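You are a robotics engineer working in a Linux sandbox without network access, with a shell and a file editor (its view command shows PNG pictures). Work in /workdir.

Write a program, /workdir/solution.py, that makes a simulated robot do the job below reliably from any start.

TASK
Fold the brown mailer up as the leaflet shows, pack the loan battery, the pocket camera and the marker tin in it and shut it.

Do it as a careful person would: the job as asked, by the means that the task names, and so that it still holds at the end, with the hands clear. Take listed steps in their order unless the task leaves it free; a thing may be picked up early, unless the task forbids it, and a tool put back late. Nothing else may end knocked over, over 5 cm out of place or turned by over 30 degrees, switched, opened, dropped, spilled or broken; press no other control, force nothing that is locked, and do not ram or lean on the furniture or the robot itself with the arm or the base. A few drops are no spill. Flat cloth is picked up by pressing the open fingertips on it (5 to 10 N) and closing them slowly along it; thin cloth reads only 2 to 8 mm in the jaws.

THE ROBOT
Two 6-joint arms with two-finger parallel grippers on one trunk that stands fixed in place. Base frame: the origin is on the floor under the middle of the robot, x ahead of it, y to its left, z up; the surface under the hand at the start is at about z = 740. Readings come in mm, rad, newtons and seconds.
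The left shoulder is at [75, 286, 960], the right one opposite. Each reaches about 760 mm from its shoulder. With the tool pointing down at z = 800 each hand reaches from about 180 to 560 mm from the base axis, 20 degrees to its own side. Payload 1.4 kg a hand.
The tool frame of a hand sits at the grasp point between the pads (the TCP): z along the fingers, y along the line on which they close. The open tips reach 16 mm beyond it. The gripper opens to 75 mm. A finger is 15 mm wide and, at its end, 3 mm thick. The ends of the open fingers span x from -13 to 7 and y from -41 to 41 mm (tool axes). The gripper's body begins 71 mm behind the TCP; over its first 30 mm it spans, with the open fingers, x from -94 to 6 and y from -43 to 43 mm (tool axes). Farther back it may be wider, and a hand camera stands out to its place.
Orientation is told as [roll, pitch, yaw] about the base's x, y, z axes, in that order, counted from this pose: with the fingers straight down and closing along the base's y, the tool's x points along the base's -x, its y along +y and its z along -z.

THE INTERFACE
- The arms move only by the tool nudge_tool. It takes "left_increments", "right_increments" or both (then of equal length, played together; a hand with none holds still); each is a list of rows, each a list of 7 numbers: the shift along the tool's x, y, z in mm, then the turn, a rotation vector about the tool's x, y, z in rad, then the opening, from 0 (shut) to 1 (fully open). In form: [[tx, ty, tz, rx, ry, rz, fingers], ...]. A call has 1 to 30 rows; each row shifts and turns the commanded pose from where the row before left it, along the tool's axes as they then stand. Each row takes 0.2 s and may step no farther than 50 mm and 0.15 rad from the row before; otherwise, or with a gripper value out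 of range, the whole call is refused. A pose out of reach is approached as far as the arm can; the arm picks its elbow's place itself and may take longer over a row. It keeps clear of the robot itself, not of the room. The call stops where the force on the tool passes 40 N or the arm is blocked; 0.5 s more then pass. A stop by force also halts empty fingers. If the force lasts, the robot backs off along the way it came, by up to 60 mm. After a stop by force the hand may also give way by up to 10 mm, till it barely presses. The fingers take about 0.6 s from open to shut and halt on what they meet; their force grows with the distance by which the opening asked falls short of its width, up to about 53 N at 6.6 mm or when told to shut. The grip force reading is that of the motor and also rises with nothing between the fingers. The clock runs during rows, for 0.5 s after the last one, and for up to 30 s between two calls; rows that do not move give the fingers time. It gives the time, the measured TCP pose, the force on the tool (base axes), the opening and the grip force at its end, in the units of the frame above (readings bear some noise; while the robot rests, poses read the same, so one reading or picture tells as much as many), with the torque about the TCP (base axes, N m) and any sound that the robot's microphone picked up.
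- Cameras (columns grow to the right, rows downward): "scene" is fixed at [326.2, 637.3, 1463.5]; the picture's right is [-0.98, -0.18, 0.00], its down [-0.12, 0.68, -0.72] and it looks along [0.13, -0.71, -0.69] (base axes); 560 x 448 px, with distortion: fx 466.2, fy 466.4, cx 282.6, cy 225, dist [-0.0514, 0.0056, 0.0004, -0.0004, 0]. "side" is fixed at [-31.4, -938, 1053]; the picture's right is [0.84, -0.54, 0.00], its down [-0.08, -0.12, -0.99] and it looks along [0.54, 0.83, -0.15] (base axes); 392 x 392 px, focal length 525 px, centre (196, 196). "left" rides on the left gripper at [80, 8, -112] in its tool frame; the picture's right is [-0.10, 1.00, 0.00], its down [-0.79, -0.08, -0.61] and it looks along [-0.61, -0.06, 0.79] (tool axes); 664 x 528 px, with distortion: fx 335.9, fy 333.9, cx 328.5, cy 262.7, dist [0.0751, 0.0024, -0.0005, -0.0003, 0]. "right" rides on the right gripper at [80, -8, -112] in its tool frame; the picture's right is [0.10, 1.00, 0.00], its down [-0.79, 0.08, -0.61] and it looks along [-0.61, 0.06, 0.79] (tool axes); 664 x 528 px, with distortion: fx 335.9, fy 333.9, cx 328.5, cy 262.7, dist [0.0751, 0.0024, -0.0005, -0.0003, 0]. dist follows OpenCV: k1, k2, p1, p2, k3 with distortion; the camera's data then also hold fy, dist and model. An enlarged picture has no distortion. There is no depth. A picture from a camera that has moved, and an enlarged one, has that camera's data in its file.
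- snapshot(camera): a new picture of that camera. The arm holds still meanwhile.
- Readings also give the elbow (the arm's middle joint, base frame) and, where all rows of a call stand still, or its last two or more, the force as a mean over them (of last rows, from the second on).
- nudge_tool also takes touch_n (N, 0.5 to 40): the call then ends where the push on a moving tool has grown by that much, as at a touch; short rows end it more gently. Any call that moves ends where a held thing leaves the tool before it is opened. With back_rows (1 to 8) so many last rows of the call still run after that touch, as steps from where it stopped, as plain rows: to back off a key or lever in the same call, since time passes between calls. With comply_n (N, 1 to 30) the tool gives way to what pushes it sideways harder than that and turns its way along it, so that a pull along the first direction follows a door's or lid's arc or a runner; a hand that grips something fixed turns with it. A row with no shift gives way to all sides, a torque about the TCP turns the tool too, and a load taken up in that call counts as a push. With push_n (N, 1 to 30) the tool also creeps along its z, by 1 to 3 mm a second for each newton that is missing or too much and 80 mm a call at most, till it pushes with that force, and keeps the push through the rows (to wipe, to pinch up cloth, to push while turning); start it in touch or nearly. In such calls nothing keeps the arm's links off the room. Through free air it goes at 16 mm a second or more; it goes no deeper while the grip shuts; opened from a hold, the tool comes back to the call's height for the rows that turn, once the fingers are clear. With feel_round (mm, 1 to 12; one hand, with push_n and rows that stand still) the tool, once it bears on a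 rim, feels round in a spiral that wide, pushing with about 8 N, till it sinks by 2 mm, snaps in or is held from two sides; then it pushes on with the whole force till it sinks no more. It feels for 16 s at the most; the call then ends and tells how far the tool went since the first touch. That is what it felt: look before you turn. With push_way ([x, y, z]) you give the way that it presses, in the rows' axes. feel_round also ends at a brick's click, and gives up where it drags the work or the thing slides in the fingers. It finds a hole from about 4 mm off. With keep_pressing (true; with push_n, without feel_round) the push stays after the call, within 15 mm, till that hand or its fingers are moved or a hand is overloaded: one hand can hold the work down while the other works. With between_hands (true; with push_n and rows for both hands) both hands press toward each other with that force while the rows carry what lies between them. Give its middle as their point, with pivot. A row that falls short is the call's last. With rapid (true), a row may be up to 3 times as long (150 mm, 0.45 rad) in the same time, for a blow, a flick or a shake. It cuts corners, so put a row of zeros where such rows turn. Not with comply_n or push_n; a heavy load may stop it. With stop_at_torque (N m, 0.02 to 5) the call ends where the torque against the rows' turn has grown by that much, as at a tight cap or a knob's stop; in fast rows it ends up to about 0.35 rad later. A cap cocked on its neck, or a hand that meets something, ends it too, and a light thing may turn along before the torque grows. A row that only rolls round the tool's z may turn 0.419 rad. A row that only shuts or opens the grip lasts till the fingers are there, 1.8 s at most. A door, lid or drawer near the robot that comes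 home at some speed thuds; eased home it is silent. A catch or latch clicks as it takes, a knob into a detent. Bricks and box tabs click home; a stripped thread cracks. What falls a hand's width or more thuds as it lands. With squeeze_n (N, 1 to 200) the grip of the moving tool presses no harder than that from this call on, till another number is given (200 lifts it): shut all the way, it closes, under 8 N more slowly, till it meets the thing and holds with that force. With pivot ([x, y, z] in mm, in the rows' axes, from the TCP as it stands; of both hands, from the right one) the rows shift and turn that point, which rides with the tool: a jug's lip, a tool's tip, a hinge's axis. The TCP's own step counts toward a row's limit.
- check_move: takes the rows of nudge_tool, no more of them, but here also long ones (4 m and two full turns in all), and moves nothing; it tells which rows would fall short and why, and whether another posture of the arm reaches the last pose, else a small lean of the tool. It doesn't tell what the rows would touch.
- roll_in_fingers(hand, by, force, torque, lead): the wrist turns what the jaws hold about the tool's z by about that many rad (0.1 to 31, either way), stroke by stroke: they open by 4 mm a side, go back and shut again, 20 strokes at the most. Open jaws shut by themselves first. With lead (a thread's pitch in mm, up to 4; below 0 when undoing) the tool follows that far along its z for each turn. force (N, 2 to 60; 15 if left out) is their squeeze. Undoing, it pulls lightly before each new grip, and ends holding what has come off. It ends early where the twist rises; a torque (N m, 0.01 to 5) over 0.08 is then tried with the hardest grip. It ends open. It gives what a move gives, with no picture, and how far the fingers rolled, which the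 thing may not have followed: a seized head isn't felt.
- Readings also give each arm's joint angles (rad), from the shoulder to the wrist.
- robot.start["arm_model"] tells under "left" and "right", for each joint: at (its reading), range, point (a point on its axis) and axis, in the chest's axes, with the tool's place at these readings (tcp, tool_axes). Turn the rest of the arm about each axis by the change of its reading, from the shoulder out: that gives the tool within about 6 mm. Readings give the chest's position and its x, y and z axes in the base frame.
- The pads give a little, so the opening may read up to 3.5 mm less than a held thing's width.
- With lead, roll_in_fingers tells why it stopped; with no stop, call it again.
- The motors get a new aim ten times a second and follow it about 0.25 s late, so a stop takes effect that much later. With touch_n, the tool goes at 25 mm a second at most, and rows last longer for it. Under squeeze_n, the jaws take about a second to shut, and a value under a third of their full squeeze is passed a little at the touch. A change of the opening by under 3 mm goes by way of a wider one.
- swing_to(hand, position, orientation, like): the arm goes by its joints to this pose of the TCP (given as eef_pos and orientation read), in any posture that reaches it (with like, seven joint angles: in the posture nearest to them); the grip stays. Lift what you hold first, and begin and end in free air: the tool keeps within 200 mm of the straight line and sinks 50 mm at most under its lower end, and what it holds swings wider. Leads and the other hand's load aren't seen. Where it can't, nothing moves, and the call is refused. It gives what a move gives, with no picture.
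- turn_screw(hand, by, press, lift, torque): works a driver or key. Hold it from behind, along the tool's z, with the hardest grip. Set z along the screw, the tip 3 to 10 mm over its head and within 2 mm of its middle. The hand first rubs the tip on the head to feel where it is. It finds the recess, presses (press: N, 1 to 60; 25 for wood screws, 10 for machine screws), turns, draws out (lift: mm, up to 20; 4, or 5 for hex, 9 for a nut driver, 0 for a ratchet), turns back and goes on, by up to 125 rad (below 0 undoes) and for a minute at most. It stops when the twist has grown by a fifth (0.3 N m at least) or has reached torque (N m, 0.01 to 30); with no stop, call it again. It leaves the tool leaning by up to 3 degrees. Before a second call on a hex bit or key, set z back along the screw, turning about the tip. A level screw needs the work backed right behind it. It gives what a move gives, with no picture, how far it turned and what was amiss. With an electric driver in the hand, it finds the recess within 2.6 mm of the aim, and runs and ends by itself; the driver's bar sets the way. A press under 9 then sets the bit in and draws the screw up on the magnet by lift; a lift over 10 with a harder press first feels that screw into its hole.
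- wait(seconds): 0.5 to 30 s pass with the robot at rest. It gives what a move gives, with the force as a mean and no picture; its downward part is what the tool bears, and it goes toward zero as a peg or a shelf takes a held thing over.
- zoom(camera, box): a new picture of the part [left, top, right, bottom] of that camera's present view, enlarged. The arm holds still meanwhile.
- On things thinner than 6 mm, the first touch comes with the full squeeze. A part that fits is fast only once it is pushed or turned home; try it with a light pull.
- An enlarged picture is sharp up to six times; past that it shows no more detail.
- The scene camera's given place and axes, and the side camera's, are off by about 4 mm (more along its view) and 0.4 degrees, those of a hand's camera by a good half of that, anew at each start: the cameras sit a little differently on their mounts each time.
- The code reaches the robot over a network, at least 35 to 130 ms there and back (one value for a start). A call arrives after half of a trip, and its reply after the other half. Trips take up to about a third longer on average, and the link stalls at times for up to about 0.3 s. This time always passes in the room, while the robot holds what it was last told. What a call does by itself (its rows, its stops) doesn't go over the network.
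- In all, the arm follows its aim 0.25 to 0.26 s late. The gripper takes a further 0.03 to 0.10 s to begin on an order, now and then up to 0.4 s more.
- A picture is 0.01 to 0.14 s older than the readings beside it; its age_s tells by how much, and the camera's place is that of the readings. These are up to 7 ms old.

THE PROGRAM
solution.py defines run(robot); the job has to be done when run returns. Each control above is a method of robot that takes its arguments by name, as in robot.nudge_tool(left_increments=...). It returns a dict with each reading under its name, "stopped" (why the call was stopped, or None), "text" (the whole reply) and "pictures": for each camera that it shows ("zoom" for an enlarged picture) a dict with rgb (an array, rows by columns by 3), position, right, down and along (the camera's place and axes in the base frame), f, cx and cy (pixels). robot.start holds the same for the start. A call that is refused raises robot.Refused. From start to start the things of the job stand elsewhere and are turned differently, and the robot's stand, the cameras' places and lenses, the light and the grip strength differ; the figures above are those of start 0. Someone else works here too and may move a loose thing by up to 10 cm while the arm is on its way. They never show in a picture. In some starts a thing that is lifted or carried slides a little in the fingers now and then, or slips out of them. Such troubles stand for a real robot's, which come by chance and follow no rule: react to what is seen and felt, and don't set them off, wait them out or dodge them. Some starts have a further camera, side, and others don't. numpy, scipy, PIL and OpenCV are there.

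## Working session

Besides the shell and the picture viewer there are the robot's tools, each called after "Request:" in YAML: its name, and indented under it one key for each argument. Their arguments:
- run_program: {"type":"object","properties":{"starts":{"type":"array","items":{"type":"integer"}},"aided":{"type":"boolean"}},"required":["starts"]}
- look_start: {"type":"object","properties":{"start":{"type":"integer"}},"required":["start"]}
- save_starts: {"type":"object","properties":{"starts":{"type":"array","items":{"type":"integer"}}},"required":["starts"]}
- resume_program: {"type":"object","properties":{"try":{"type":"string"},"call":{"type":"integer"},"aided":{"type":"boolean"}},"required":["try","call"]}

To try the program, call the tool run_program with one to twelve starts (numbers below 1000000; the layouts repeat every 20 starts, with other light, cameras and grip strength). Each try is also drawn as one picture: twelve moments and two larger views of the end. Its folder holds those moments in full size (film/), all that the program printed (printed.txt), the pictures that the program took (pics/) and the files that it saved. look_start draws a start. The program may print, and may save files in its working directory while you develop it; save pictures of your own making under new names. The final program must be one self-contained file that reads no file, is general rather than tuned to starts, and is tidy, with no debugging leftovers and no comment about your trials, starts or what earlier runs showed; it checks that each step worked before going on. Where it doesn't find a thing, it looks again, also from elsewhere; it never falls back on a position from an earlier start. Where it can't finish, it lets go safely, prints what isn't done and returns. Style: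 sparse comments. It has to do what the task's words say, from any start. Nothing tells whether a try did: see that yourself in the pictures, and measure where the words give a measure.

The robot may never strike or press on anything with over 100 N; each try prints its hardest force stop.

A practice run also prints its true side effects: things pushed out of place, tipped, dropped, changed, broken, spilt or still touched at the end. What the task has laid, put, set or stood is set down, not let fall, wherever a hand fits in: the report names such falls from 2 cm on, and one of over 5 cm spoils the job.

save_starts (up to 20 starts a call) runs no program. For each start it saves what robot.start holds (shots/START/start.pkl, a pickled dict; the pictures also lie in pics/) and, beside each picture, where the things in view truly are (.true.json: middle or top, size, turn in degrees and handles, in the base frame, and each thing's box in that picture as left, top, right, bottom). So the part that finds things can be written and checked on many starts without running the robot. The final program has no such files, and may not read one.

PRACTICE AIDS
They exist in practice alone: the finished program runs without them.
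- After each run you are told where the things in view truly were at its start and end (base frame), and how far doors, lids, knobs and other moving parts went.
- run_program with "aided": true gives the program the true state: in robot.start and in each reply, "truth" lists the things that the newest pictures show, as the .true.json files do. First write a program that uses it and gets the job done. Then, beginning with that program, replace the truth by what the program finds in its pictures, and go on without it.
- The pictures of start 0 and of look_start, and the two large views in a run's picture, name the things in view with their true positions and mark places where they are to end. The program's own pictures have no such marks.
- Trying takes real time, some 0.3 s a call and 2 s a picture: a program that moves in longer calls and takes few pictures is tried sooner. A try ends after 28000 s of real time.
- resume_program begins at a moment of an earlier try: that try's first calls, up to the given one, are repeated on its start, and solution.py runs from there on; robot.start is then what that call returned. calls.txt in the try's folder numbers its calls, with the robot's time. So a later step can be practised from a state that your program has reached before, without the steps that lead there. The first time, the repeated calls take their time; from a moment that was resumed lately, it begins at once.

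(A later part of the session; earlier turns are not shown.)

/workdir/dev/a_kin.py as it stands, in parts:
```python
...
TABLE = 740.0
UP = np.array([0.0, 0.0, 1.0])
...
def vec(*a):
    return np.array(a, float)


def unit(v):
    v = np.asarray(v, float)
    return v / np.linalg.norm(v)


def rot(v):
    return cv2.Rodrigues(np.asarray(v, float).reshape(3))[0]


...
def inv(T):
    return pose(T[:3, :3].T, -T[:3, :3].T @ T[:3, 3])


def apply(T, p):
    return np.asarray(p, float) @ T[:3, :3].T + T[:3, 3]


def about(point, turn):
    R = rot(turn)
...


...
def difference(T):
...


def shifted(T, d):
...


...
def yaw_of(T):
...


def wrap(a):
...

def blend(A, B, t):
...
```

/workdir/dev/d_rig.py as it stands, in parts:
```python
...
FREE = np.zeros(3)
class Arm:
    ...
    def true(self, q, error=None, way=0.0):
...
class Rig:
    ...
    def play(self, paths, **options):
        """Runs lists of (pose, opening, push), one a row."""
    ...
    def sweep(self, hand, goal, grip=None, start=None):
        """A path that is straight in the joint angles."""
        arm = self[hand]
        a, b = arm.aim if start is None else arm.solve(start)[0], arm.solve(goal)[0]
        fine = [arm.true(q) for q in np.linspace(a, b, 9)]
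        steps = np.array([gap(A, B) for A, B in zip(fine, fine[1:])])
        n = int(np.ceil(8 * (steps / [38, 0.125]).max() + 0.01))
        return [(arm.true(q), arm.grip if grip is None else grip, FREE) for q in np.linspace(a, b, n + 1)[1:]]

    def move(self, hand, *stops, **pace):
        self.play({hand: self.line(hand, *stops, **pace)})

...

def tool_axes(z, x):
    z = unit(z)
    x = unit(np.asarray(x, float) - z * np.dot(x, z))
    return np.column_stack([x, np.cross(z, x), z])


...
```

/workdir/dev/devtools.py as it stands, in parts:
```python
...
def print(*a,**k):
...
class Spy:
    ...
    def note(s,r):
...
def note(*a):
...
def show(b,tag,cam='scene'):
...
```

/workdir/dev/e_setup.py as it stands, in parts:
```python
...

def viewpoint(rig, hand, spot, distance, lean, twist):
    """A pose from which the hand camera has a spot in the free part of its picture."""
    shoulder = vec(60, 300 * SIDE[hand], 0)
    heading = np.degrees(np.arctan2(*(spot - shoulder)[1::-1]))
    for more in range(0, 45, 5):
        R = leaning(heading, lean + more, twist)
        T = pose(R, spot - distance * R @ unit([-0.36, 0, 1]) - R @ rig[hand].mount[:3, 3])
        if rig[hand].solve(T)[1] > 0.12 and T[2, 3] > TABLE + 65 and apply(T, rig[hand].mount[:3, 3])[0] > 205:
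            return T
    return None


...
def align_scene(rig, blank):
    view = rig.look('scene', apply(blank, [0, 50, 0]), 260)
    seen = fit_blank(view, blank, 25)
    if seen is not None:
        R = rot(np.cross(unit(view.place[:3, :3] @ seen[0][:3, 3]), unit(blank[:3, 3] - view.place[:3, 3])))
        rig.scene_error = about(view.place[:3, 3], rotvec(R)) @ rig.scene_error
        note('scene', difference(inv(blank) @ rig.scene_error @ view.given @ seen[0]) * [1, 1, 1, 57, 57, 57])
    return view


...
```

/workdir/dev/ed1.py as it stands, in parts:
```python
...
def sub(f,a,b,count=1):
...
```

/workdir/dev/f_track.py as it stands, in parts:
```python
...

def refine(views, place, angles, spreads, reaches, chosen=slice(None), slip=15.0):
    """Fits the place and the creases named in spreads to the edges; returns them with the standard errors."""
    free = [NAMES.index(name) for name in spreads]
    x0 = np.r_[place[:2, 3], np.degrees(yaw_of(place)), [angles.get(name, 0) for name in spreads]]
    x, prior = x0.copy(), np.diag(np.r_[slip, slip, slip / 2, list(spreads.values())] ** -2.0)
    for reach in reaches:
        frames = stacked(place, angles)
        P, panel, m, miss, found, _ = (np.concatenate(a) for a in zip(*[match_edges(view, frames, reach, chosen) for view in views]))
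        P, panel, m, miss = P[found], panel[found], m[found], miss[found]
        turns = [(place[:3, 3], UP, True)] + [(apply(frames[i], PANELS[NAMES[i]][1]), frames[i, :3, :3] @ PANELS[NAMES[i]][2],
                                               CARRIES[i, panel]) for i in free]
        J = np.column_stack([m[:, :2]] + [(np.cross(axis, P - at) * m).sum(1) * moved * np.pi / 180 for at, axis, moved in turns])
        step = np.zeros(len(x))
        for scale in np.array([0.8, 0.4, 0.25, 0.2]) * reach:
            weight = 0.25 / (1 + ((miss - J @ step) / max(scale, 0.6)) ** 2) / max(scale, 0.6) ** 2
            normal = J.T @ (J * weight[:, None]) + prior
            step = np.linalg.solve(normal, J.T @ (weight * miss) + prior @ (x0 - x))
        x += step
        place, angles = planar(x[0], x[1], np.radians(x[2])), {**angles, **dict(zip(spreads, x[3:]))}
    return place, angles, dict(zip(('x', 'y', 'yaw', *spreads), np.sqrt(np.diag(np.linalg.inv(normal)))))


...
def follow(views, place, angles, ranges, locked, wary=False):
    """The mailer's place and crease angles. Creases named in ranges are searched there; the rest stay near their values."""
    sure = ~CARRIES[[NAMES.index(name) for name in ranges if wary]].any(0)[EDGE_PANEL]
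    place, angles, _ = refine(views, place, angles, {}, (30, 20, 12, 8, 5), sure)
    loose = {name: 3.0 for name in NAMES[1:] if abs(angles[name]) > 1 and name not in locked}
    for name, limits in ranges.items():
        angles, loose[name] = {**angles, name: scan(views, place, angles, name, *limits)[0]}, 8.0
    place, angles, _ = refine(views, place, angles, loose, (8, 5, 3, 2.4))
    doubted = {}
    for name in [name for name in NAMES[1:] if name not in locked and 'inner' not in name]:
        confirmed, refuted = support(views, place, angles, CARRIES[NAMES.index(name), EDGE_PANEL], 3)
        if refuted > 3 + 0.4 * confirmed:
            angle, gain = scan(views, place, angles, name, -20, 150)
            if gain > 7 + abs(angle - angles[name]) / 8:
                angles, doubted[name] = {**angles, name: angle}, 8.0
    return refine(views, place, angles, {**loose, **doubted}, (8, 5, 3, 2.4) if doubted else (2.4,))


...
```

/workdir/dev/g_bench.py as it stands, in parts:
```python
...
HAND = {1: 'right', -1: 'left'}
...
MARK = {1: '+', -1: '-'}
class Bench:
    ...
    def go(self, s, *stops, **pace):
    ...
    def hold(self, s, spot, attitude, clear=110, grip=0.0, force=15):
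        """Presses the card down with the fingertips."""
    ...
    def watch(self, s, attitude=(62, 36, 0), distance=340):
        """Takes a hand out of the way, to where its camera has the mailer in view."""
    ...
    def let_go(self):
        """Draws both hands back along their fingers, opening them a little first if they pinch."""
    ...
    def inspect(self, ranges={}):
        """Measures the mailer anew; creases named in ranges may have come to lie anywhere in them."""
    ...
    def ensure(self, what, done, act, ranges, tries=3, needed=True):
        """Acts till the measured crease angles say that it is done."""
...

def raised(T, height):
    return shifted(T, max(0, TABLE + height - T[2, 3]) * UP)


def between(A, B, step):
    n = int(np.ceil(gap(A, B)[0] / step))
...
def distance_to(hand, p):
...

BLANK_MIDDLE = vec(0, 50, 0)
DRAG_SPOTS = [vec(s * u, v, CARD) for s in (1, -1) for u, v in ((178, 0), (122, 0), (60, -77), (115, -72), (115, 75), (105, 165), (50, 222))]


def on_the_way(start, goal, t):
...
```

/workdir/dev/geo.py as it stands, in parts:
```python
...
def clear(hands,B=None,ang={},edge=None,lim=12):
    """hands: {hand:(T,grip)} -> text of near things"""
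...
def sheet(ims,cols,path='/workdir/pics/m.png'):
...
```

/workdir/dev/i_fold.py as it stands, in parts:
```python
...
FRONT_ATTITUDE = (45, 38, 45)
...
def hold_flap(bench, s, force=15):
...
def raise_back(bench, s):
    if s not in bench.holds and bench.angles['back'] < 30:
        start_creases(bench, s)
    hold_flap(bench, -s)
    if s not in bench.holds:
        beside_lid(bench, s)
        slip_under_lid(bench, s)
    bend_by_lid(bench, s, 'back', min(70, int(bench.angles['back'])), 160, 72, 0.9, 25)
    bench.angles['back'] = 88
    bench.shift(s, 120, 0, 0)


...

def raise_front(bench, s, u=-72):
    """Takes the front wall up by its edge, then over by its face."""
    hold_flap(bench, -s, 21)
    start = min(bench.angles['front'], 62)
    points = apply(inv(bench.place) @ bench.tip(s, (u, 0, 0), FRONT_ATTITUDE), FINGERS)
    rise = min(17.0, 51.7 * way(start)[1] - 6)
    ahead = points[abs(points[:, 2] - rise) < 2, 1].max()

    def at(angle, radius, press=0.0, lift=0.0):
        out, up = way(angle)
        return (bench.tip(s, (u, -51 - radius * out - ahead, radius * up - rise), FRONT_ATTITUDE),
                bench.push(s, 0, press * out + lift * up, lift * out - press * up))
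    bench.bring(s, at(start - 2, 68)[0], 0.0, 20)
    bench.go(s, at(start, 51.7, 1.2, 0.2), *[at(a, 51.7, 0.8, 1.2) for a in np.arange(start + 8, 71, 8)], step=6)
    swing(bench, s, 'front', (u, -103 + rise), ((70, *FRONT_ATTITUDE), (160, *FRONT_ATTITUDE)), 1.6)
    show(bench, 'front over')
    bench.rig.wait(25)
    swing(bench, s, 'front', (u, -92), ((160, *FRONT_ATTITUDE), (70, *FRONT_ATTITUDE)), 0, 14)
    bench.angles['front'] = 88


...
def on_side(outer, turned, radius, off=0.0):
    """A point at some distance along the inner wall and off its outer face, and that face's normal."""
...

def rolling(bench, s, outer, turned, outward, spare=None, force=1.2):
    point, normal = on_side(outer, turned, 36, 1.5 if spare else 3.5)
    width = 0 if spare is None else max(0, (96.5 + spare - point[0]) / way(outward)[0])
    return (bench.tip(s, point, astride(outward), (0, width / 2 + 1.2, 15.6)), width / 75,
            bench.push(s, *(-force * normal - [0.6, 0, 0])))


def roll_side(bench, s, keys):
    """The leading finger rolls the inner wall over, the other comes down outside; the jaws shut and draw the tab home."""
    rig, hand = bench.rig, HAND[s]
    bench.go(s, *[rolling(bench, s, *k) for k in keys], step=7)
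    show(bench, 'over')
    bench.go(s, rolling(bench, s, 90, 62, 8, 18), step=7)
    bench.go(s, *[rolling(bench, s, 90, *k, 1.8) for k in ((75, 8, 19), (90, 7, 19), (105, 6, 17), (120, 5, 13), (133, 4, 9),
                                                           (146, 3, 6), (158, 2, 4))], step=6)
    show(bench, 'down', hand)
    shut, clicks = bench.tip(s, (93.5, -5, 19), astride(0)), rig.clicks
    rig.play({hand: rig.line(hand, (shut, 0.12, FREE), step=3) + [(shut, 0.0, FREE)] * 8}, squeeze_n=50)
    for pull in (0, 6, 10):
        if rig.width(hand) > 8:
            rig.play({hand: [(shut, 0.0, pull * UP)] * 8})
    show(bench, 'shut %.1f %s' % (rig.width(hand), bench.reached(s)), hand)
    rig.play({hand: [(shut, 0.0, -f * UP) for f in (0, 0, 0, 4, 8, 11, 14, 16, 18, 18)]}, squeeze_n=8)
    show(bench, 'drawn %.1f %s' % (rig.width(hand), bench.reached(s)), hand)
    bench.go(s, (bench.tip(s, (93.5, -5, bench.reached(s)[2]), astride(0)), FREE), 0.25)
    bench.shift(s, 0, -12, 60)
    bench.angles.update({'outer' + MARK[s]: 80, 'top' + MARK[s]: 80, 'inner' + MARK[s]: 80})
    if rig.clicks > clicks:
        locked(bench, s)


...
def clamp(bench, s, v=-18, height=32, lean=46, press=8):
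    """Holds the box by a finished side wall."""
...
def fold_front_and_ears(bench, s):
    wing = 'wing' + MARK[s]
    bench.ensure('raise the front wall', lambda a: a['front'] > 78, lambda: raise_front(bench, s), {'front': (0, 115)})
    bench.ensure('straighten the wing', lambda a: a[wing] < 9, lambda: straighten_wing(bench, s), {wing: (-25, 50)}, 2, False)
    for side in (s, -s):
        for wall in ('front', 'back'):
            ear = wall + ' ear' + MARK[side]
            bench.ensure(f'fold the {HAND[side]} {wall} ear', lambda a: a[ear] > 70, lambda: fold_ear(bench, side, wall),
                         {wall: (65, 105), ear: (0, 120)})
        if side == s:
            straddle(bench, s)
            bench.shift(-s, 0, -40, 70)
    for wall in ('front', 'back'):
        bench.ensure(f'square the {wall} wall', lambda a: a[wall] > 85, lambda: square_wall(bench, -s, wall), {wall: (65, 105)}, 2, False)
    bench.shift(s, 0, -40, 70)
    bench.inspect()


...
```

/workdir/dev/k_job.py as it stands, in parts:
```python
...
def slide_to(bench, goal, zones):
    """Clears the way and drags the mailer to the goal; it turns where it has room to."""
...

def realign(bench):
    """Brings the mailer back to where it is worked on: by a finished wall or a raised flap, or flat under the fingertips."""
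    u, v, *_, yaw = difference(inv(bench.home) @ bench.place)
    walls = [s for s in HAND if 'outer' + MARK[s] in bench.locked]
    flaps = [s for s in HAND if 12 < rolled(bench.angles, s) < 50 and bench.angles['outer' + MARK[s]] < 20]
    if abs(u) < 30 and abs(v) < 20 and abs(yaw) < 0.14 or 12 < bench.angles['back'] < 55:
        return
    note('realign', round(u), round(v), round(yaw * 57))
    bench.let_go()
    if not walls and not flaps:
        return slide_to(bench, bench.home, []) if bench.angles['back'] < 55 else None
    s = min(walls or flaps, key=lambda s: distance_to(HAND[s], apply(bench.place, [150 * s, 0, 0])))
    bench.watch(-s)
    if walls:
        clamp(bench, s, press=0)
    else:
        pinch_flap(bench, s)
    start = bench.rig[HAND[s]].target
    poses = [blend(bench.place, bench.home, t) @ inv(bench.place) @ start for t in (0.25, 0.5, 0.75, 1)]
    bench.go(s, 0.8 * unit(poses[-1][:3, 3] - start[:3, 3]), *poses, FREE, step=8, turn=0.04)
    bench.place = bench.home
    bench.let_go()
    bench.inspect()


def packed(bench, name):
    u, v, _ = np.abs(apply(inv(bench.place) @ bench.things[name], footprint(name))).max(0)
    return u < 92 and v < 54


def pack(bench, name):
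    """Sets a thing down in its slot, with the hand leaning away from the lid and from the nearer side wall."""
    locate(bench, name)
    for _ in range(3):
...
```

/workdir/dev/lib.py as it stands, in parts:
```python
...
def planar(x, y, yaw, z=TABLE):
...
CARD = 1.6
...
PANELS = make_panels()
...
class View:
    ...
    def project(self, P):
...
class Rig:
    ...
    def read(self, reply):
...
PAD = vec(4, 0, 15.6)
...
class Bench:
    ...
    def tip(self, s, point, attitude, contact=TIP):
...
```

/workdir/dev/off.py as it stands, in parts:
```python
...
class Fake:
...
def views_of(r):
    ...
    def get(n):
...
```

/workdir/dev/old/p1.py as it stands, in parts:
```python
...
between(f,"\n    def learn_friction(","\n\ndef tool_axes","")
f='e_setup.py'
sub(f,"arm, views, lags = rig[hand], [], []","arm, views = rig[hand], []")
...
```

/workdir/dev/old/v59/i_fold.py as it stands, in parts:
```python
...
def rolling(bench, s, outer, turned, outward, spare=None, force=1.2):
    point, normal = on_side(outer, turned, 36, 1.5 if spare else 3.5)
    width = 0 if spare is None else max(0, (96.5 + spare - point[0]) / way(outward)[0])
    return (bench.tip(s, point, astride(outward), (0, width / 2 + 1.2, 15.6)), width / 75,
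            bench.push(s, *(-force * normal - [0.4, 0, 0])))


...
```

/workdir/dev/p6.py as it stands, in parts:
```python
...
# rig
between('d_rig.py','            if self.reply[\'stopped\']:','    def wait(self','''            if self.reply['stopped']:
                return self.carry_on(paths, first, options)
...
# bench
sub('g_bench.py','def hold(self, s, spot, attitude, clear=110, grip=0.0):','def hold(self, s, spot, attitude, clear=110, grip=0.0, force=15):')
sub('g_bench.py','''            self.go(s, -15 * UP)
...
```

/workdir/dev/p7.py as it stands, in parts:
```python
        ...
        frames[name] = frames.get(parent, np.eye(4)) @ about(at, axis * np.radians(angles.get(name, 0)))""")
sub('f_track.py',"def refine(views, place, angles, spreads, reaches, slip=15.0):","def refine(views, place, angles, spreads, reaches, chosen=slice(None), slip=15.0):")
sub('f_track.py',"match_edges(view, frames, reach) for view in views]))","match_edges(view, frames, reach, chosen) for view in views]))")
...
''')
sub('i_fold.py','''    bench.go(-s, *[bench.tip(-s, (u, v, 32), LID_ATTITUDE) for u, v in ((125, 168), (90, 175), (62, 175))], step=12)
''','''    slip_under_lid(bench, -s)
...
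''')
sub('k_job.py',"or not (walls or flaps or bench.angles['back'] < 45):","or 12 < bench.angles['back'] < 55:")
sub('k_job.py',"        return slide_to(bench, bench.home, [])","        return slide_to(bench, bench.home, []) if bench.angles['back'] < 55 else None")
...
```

```bash
cd /workdir/dev; cp -r . ../old/v60 2>/dev/null; cat > p8.py <<'E'
from ed1 import sub, between
# scene camera: full alignment
between('e_setup.py','        R = rot(np.cross(unit(view.place','        note(\'scene\'','''        shown = view.place @ seen[0]
        turn = about(apply(shown, BLANK_MIDDLE), wrap(yaw_of(blank) - yaw_of(shown)) * UP)
        rig.scene_error = shifted(turn, apply(blank, BLANK_MIDDLE) - apply(shown, BLANK_MIDDLE)) @ rig.scene_error
''')
sub('e_setup.py','apply(blank, [0, 50, 0]), 260','apply(blank, BLANK_MIDDLE), 260')
sub('e_setup.py',"* [1, 1, 1, 57, 57, 57])\n    return view\n","* [1, 1, 1, 57, 57, 57])\n")
sub('g_bench.py','BLANK_MIDDLE = vec(0, 50, 0)\n','')
sub('e_setup.py','def viewpoint','BLANK_MIDDLE = vec(0, 50, 0)\n\n\ndef viewpoint')
# tracker: walls cannot go through the table
sub('f_track.py',"        x += step\n","        x = np.maximum(x + step, np.r_[[-np.inf] * 3, [lowest(name) for name in spreads]])\n")
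sub('f_track.py',"def refine(","def lowest(name):\n    return 0 if PANELS[name][0] == 'base' or 'top' in name else -25\n\n\ndef refine(")
sub('f_track.py',"name, -20, 150)","name, lowest(name), 150)")
# sweep
between('d_rig.py',"        n = int(np.ceil(8 * (steps","    def move(","""        n = int(np.ceil(max(8 * (steps / [38, 0.125]).max(), abs(b - a).max() / 0.16, 0.5)))
        low = min(fine[0][2, 3], fine[-1][2, 3]) - TABLE
        return [(raised(arm.true(q), low), arm.grip if grip is None else grip, FREE) for q in np.linspace(a, b, n + 1)[1:]]

""")
sub('g_bench.py','def raised(T, height):\n    return shifted(T, max(0, TABLE + height - T[2, 3]) * UP)\n\n\n','')
sub('d_rig.py','def tool_axes','def raised(T, height):\n    return shifted(T, max(0, TABLE + height - T[2, 3]) * UP)\n\n\ndef tool_axes')
# front wall
sub('i_fold.py','def raise_front(bench, s, u=-72):','def raise_front(bench, s, u=-80):')
sub('i_fold.py','    hold_flap(bench, -s, 21)\n','    bench.hold(-s, (122, 15), (55, 50, -70), 45)\n')
sub('i_fold.py',"(u, -103 + rise), ((70, *FRONT_ATTITUDE), (160, *FRONT_ATTITUDE)), 1.6)","(u, -92), ((70, *FRONT_ATTITUDE), (160, *FRONT_ATTITUDE)), 2.6, 6)")
sub('i_fold.py',"    bench.angles['back'] = 88\n","    bench.angles.update(back=88, lid=6)\n")
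sub('i_fold.py',"    bench.ensure('straighten the wing'","    bench.angles[wing] = np.clip(bench.angles[wing], 12, 24)\n    bench.ensure('straighten the wing'")
# rolling
sub('i_fold.py',"on_side(outer, turned, 36, 1.5 if spare else 3.5)","on_side(outer, turned, np.interp(turned, (30, 60), (36, 31)), 1.5 if spare else 3.5)")
sub('i_fold.py',"spare=None, force=1.2):","spare=None, force=1.3):")
sub('i_fold.py',"- [0.6, 0, 0]","- [0.4, 0, 0]")
between('i_fold.py',"    bench.go(s, rolling(bench, s, 90, 62, 8, 18)","    show(bench, 'down'","""    bench.go(s, rolling(bench, s, 90, 62, 10, 20), step=3)
    bench.go(s, rolling(bench, s, 90, 66, 27, 20), rolling(bench, s, 90, 78, 26, 4, 1.6), step=3, turn=0.06)
    show(bench, 'astride', hand)
    bench.go(s, *[rolling(bench, s, 90, turned, outward, 3.5, 2.0)
                  for turned, outward in ((90, 22), (105, 16), (120, 11), (133, 7), (146, 4), (158, 2))], step=5)
""")
# realign
between('k_job.py','def realign','def packed','''def realign(bench):
    """Brings the mailer back to where it is worked on: by a finished wall, or under the fingertips."""
    rig, angles = bench.rig, bench.angles
    u, v, *_, yaw = difference(inv(bench.home) @ bench.place)
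    walls = [s for s in HAND if 'outer' + MARK[s] in bench.locked]
    if abs(u) < 30 and abs(v) < 20 and abs(yaw) < 0.14 or 12 < angles['back'] < 55:
        return
    if not walls and max(angles['outer+'], angles['outer-']) > 12:
        return
    note('realign', round(u), round(v), round(yaw * 57))
    bench.let_go()
    if angles['back'] < 55:
        return slide_to(bench, bench.home, [])
    if walls:
        sides, press = [min(walls, key=lambda s: distance_to(HAND[s], apply(bench.place, [150 * s, 0, 0])))], 0
        bench.watch(-sides[0])
        clamp(bench, sides[0], press=0)
    else:
        sides, press = list(HAND), 5
        for s in sides:
            hold_flap(bench, s, press)
    shares, paths = np.linspace(0, 1.05, int((np.hypot(u, v) + 140 * abs(yaw)) / 9) + 3), {}
    for hand in map(HAND.get, sides):
        poses = [blend(bench.place, bench.home, t) @ inv(bench.place) @ rig[hand].target for t in shares]
        push = max(0.8, 0.65 * press) * unit(poses[-1][:3, 3] - poses[0][:3, 3]) - press * UP
        paths[hand] = [(T, 0.0, push) for T in poses] + [(poses[-1], 0.0, -press * UP)]
    rig.play(paths)
    bench.place = bench.home
    bench.let_go()
    bench.inspect()


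''')
E
python3 p8.py; python3 build.py; grep -n "def blend" -A4 a_kin.py; S=-1 python3 dry.py 405 3 -90 4 | cut -c1-230
```

```text
86:def blend(A, B, t):
87-    return pose(A[:3, :3] @ rot(t * rotvec(A[:3, :3].T @ B[:3, :3])), A[:3, 3] + t * (B[:3, 3] - A[:3, 3]))
88-
89-
90-def gap(A, B):
36 bend_by_lid<raise_back 32 l:wing-=-1(finger@8)
37 bend_by_lid<raise_back 12 l:wing-=-0(finger@11)
46 swing<raise_front 14 HELD r:inner+=8(body)
47 swing<raise_front 12 HELD r:inner+=8(body)
49 bring<hold<straddle<straighten_wing 19 r:wing+=2(finger@10) r:lid=3(finger@12) r:tuck=-1(finger@14)
50 bring<hold<straddle<straighten_wing 2 r:lid=3(finger@0)
51 hold<straddle<straighten_wing 4 r:lid=4(finger@0)
59 bring<fold_ear<fold_front_and_ears 19 HELD r:lid=4(finger) HELD r:wing+=5(finger)
62 swing<fold_ear 22 l:front ear-=1(finger@8) HELD r:lid=4(finger) HELD r:wing+=5(finger)
63 swing<fold_ear 9 HELD r:lid=4(finger) HELD r:wing+=5(finger)
66 bring<fold_ear<fold_front_and_ears 14 HELD r:lid=4(finger) HELD r:wing+=5(finger)
69 swing<fold_ear 21 l:front ear-=-1(finger@20) HELD r:lid=4(finger) HELD r:wing+=5(finger)
70 swing<fold_ear 9 l:front ear-=0(finger@0) HELD r:lid=4(finger) HELD r:wing+=5(finger)
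73 bring<hold<straddle<fold_front_and_ears 14 l:tuck=-0(finger@10) l:lid=1(finger@12)
74 bring<hold<straddle<fold_front_and_ears 2 l:lid=3(finger@0)
75 hold<straddle<fold_front_and_ears 4 l:lid=4(finger@0)
76 shift<fold_front_and_ears 8 r:lid=4(finger@0)
77 bring<fold_ear<fold_front_and_ears 12 HELD l:lid=4(finger) HELD l:wing-=5(finger)
80 swing<fold_ear 22 r:front ear+=1(finger@8) HELD l:lid=4(finger) HELD l:wing-=5(finger)
81 swing<fold_ear 9 HELD l:lid=4(finger) HELD l:wing-=5(finger)
84 bring<fold_ear<fold_front_and_ears 14 HELD l:lid=4(finger) HELD l:wing-=5(finger)
87 swing<fold_ear 21 r:front ear+=-1(finger@20) r:inner+=3(body@20) HELD l:lid=4(finger) HELD l:wing-=5(finger)
88 swing<fold_ear 9 r:front ear+=0(finger@0) HELD l:lid=4(finger) HELD l:wing-=5(finger)
91 shift<fold_front_and_ears 8 l:lid=4(finger@0)
93 bring<hold<raise_side 10 l:tuck=1(body@8) l:lid=2(body@9)
94 bring<hold<raise_side 2 l:lid=3(body@0) l:tuck=2(j5@1)
95 hold<raise_side 4 l:lid=3(body@0) l:tuck=2(j5@0)
108 roll_side<roll_raised_side<first_side 9 r:inner+=-1(finger@4)
115 shift<fold_sides 7 l:lid=3(body@0) l:tuck=2(j5@0)
123 second_side 10 r:top+=-1(finger@6) r:inner+=-1(finger@8)
125 second_side 10 r:top+=-1(finger@2) r:inner+=-1(finger@0)
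139 bring<clamp<fold_wing 4 r:front=3(finger@3)
140 grasp<clamp<fold_wing 6 r:front=3(finger@0)
141 clamp<fold_wing 2 r:front=3(finger@0)
146 bend_wing 15 l:wing-=-1(finger@4)
152 fold_wing 12 l:wing-=-1(finger@11)
153 fold_wing<shut 8 l:wing-=-1(finger@2) l:tuck=0(finger@4)
154 fold_wing 7 l:wing-=-1(finger@0)
155 shift<fold_wing 3 l:wing-=4(finger@0)
157 unclamp<shut 3 r:front=3(finger@0)
158 shift<unclamp<shut 4 r:front=3(finger@0)
161 bring<clamp<fold_wing 4 l:front=3(finger@3)
162 grasp<clamp<fold_wing 6 l:front=3(finger@0)
163 clamp<fold_wing 2 l:front=3(finger@0)
168 bend_wing 15 r:wing+=-1(finger@4)
174 fold_wing 12 r:wing+=-1(finger@8)
175 fold_wing<shut 8 r:wing+=-1(finger@2) r:tuck=0(finger@4)
176 fold_wing 7 r:wing+=-1(finger@0)
177 shift<fold_wing 3 r:wing+=4(finger@0)
182 fold_tuck 19 r:reach=-7(@18)
183 fold_tuck 9 r:reach=-7(@0)
186 unclamp<shut 3 l:front=3(finger@0)
187 shift<unclamp<shut 4 l:front=3(finger@0)
191 shut_lid 25 r:tuck=2(finger@10)
195 shut_lid<shut 6 l:lid=-1(finger@2) l:wing-=-1(finger@2)
196 shut_lid<shut 6 l:wing-=0(finger@4) l:tuck=-1(finger@2) l:lid=-1(finger@5)
197 shut_lid<shut 5 l:tuck=-1(finger@0) l:lid=-1(finger@4) l:wing-=4(finger@4)
199 press_lid<shut_lid 12 l:tuck=-1(finger@11) l:lid=-1(finger@11)
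203 calls 621.4000000000001 s
```

```bash
cd /workdir/dev; cat > t14.py <<'E'
exec(open('/workdir/dev/off.py').read())
def worst_of(spot,att,grip,others,lifts,states):
    worst=(99,'')
    for s,xc in ((1,390),(-1,425)):
      b=Bench(None,planar(xc,10,-np.pi/2)); m=MARK[s]
      H=b.tip(s,(*spot,CARD+1),att,PAD)
      for ang in states(m):
        for z in lifts:
          for k,v in clear({HAND[s]:(shifted(H,z*UP),grip)},b.place,ang,None,25).items():
            if k[2:] not in('outer'+m,'table','base'): worst=min(worst,(v[0]+z/15,k+' '+v[1]+str(z)))
      for f in others:
        c=clear({HAND[s]:(H,grip),HAND[-s]:f(b,-s)},None,{},None,25)
        if 'arms' in c: worst=min(worst,(c['arms'][0]-5,'arms '+c['arms'][1]))
    return round(worst[0]),worst[1]
st=lambda m:[{'front':92,'back':91,'lid':8,'top'+m:28},{'front':90,'back':91,'lid':8,'top'+m:28,'front ear'+m:88,'back ear'+m:88}]
for spot in ((100,5),(100,0),(100,-4)):
    print([(spot,l,worst_of(spot,(0,l,0),.92,[],(0,75),st)) for l in (33,37,41)])
oth=[lambda b,s,k=k,sp=sp:(lambda r:(r[0],r[1]))(rolling(b,s,*k,sp)) for k,sp in(((90,60,10),None),((90,62,10),20),((90,120,11),3.5))]
st=lambda m:[{'front':90,'back':91,'lid':8,'front ear+':88,'back ear+':88,'front ear-':88,'back ear-':88}]
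res=[(worst_of(spot,att,0,oth,(0,90),st),spot,att) for spot in ((42,-3),(42,-10),(34,-8)) for att in ((60,35,5),(52,35,5),(45,35,0),(52,35,-15),(45,35,15),(52,40,5),(45,40,5))]
print(res[0]); print(sorted(res)[::-1][:6])
E
python3 t14.py | tr -d "'"
```

```text
[((100, 5), 33, (-1, l:lid body0)), ((100, 5), 37, (3, l:lid finger0)), ((100, 5), 41, (4, l:tuck finger75))]
[((100, 0), 33, (1, l:lid finger0)), ((100, 0), 37, (5, l:tuck finger75)), ((100, 0), 41, (3, l:front finger0))]
[((100, -4), 33, (5, l:tuck finger75)), ((100, -4), 37, (3, l:front finger0)), ((100, -4), 41, (0, l:front finger0))]
((0, r:tuck j50), (42, -3), (60, 35, 5))
[((2, l:lid body0), (42, -3), (45, 35, 15)), ((0, r:tuck j50), (42, -3), (60, 35, 5)), ((0, r:lid body0), (42, -3), (52, 40, 5)), ((0, l:lid body0), (42, -3), (52, 35, 5)), ((0, l:lid body0), (42, -3), (45, 40, 5)), ((0, l:lid body0), (42, -10), (60, 35, 5))]
```

```bash
cd /workdir/dev; grep -A16 "move the tin: stopped" ../runs/059_start5/notes.txt | cut -c1-100 | tr '\n' ';'; cat > t13.py <<'E'
exec(open('/workdir/dev/off.py').read())
ims=[]
for run,name,first in (('59s5','marker tin',0),('60s11','pocket camera',210)):
    g=views_of(run); k=0
    for n,l in g.all.items():
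        t=[x for x in l['truth'] or [] if x['name']==name]
        if not t or n<first or t[0].get('tilt',0)<45: continue
        try: v=g(n)
        except KeyError: continue
        uv=v.project(np.array(t[0]['centre'])).astype(int); print(run,n,v.camera,t[0]['centre'],t[0]['tilt'],t[0]['yaw'],uv)
        if (uv>60).all() and (uv<np.array(v.rgb.shape[1::-1])-60).all() and k<4:
            k+=1; ims.append(cv2.resize(v.rgb[uv[1]-60:uv[1]+60,uv[0]-60:uv[0]+60].astype('u1'),(300,300)))
sheet(ims,4)
E
python3 t13.py
```

```text
While trying to move the tin: stopped in row 6 (right hand): the held thing left the tool; the comma;   278 settle right True 1.3;   281 settle left True 1.1;   286 MISSED tin right [363.1 167.7];   287 MISSED tin scene [266.4 339. ];   290 MISSED tin right [155.2 154.4];   293 MISSED tin right [308.9 135.7];   304 MISSED tin left [427.4 323.9];   306 MISSED tin left [142.8 224.9];FAILED the tin was not found locate<clear_zones<fold_and_pack<job<guarded;END t 581.8 calls 308 cpu 13;59s5 286 right [485.0, -142.0, 763.0] 85 7.0 [367 191]
59s5 287 scene [485.0, -142.0, 763.0] 85 7.0 [268 327]
59s5 290 right [485.0, -142.0, 763.0] 85 7.0 [141 167]
59s5 293 right [485.0, -142.0, 763.0] 85 7.0 [308 158]
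59s5 296 right [485.0, -142.0, 763.0] 85 7.0 [ 420 -103]
59s5 298 left [485.0, -142.0, 763.0] 85 7.0 [-451 -512]
59s5 300 left [485.0, -142.0, 763.0] 85 7.0 [-324  156]
59s5 302 left [485.0, -142.0, 763.0] 85 7.0 [-373 -188]
59s5 304 left [485.0, -142.0, 763.0] 85 7.0 [434 335]
59s5 306 left [485.0, -142.0, 763.0] 85 7.0 [142 242]
59s5 308 left [485.0, -142.0, 763.0] 85 7.0 [-119  110]
60s11 222 right [442.0, -382.0, 758.0] 90 -155.0 [239 172]
60s11 224 right [442.0, -382.0, 758.0] 90 -155.0 [267 166]
60s11 225 scene [442.0, -382.0, 758.0] 90 -155.0 [241 392]
60s11 227 right [442.0, -382.0, 758.0] 90 -155.0 [326 143]
60s11 229 right [442.0, -382.0, 758.0] 90 -155.0 [265 213]
60s11 231 right [442.0, -382.0, 758.0] 90 -155.0 [226  26]
60s11 233 left [442.0, -382.0, 758.0] 90 -155.0 [ 35 363]
60s11 235 left [442.0, -382.0, 758.0] 90 -155.0 [-223  239]
60s11 237 left [442.0, -382.0, 758.0] 90 -155.0 [-24 456]
60s11 239 right [442.0, -382.0, 758.0] 90 -155.0 [-212 -109]
60s11 242 right [442.0, -382.0, 758.0] 90 -155.0 [ 264 -385]
60s11 245 right [442.0, -382.0, 758.0] 90 -155.0 [-451 -512]
```

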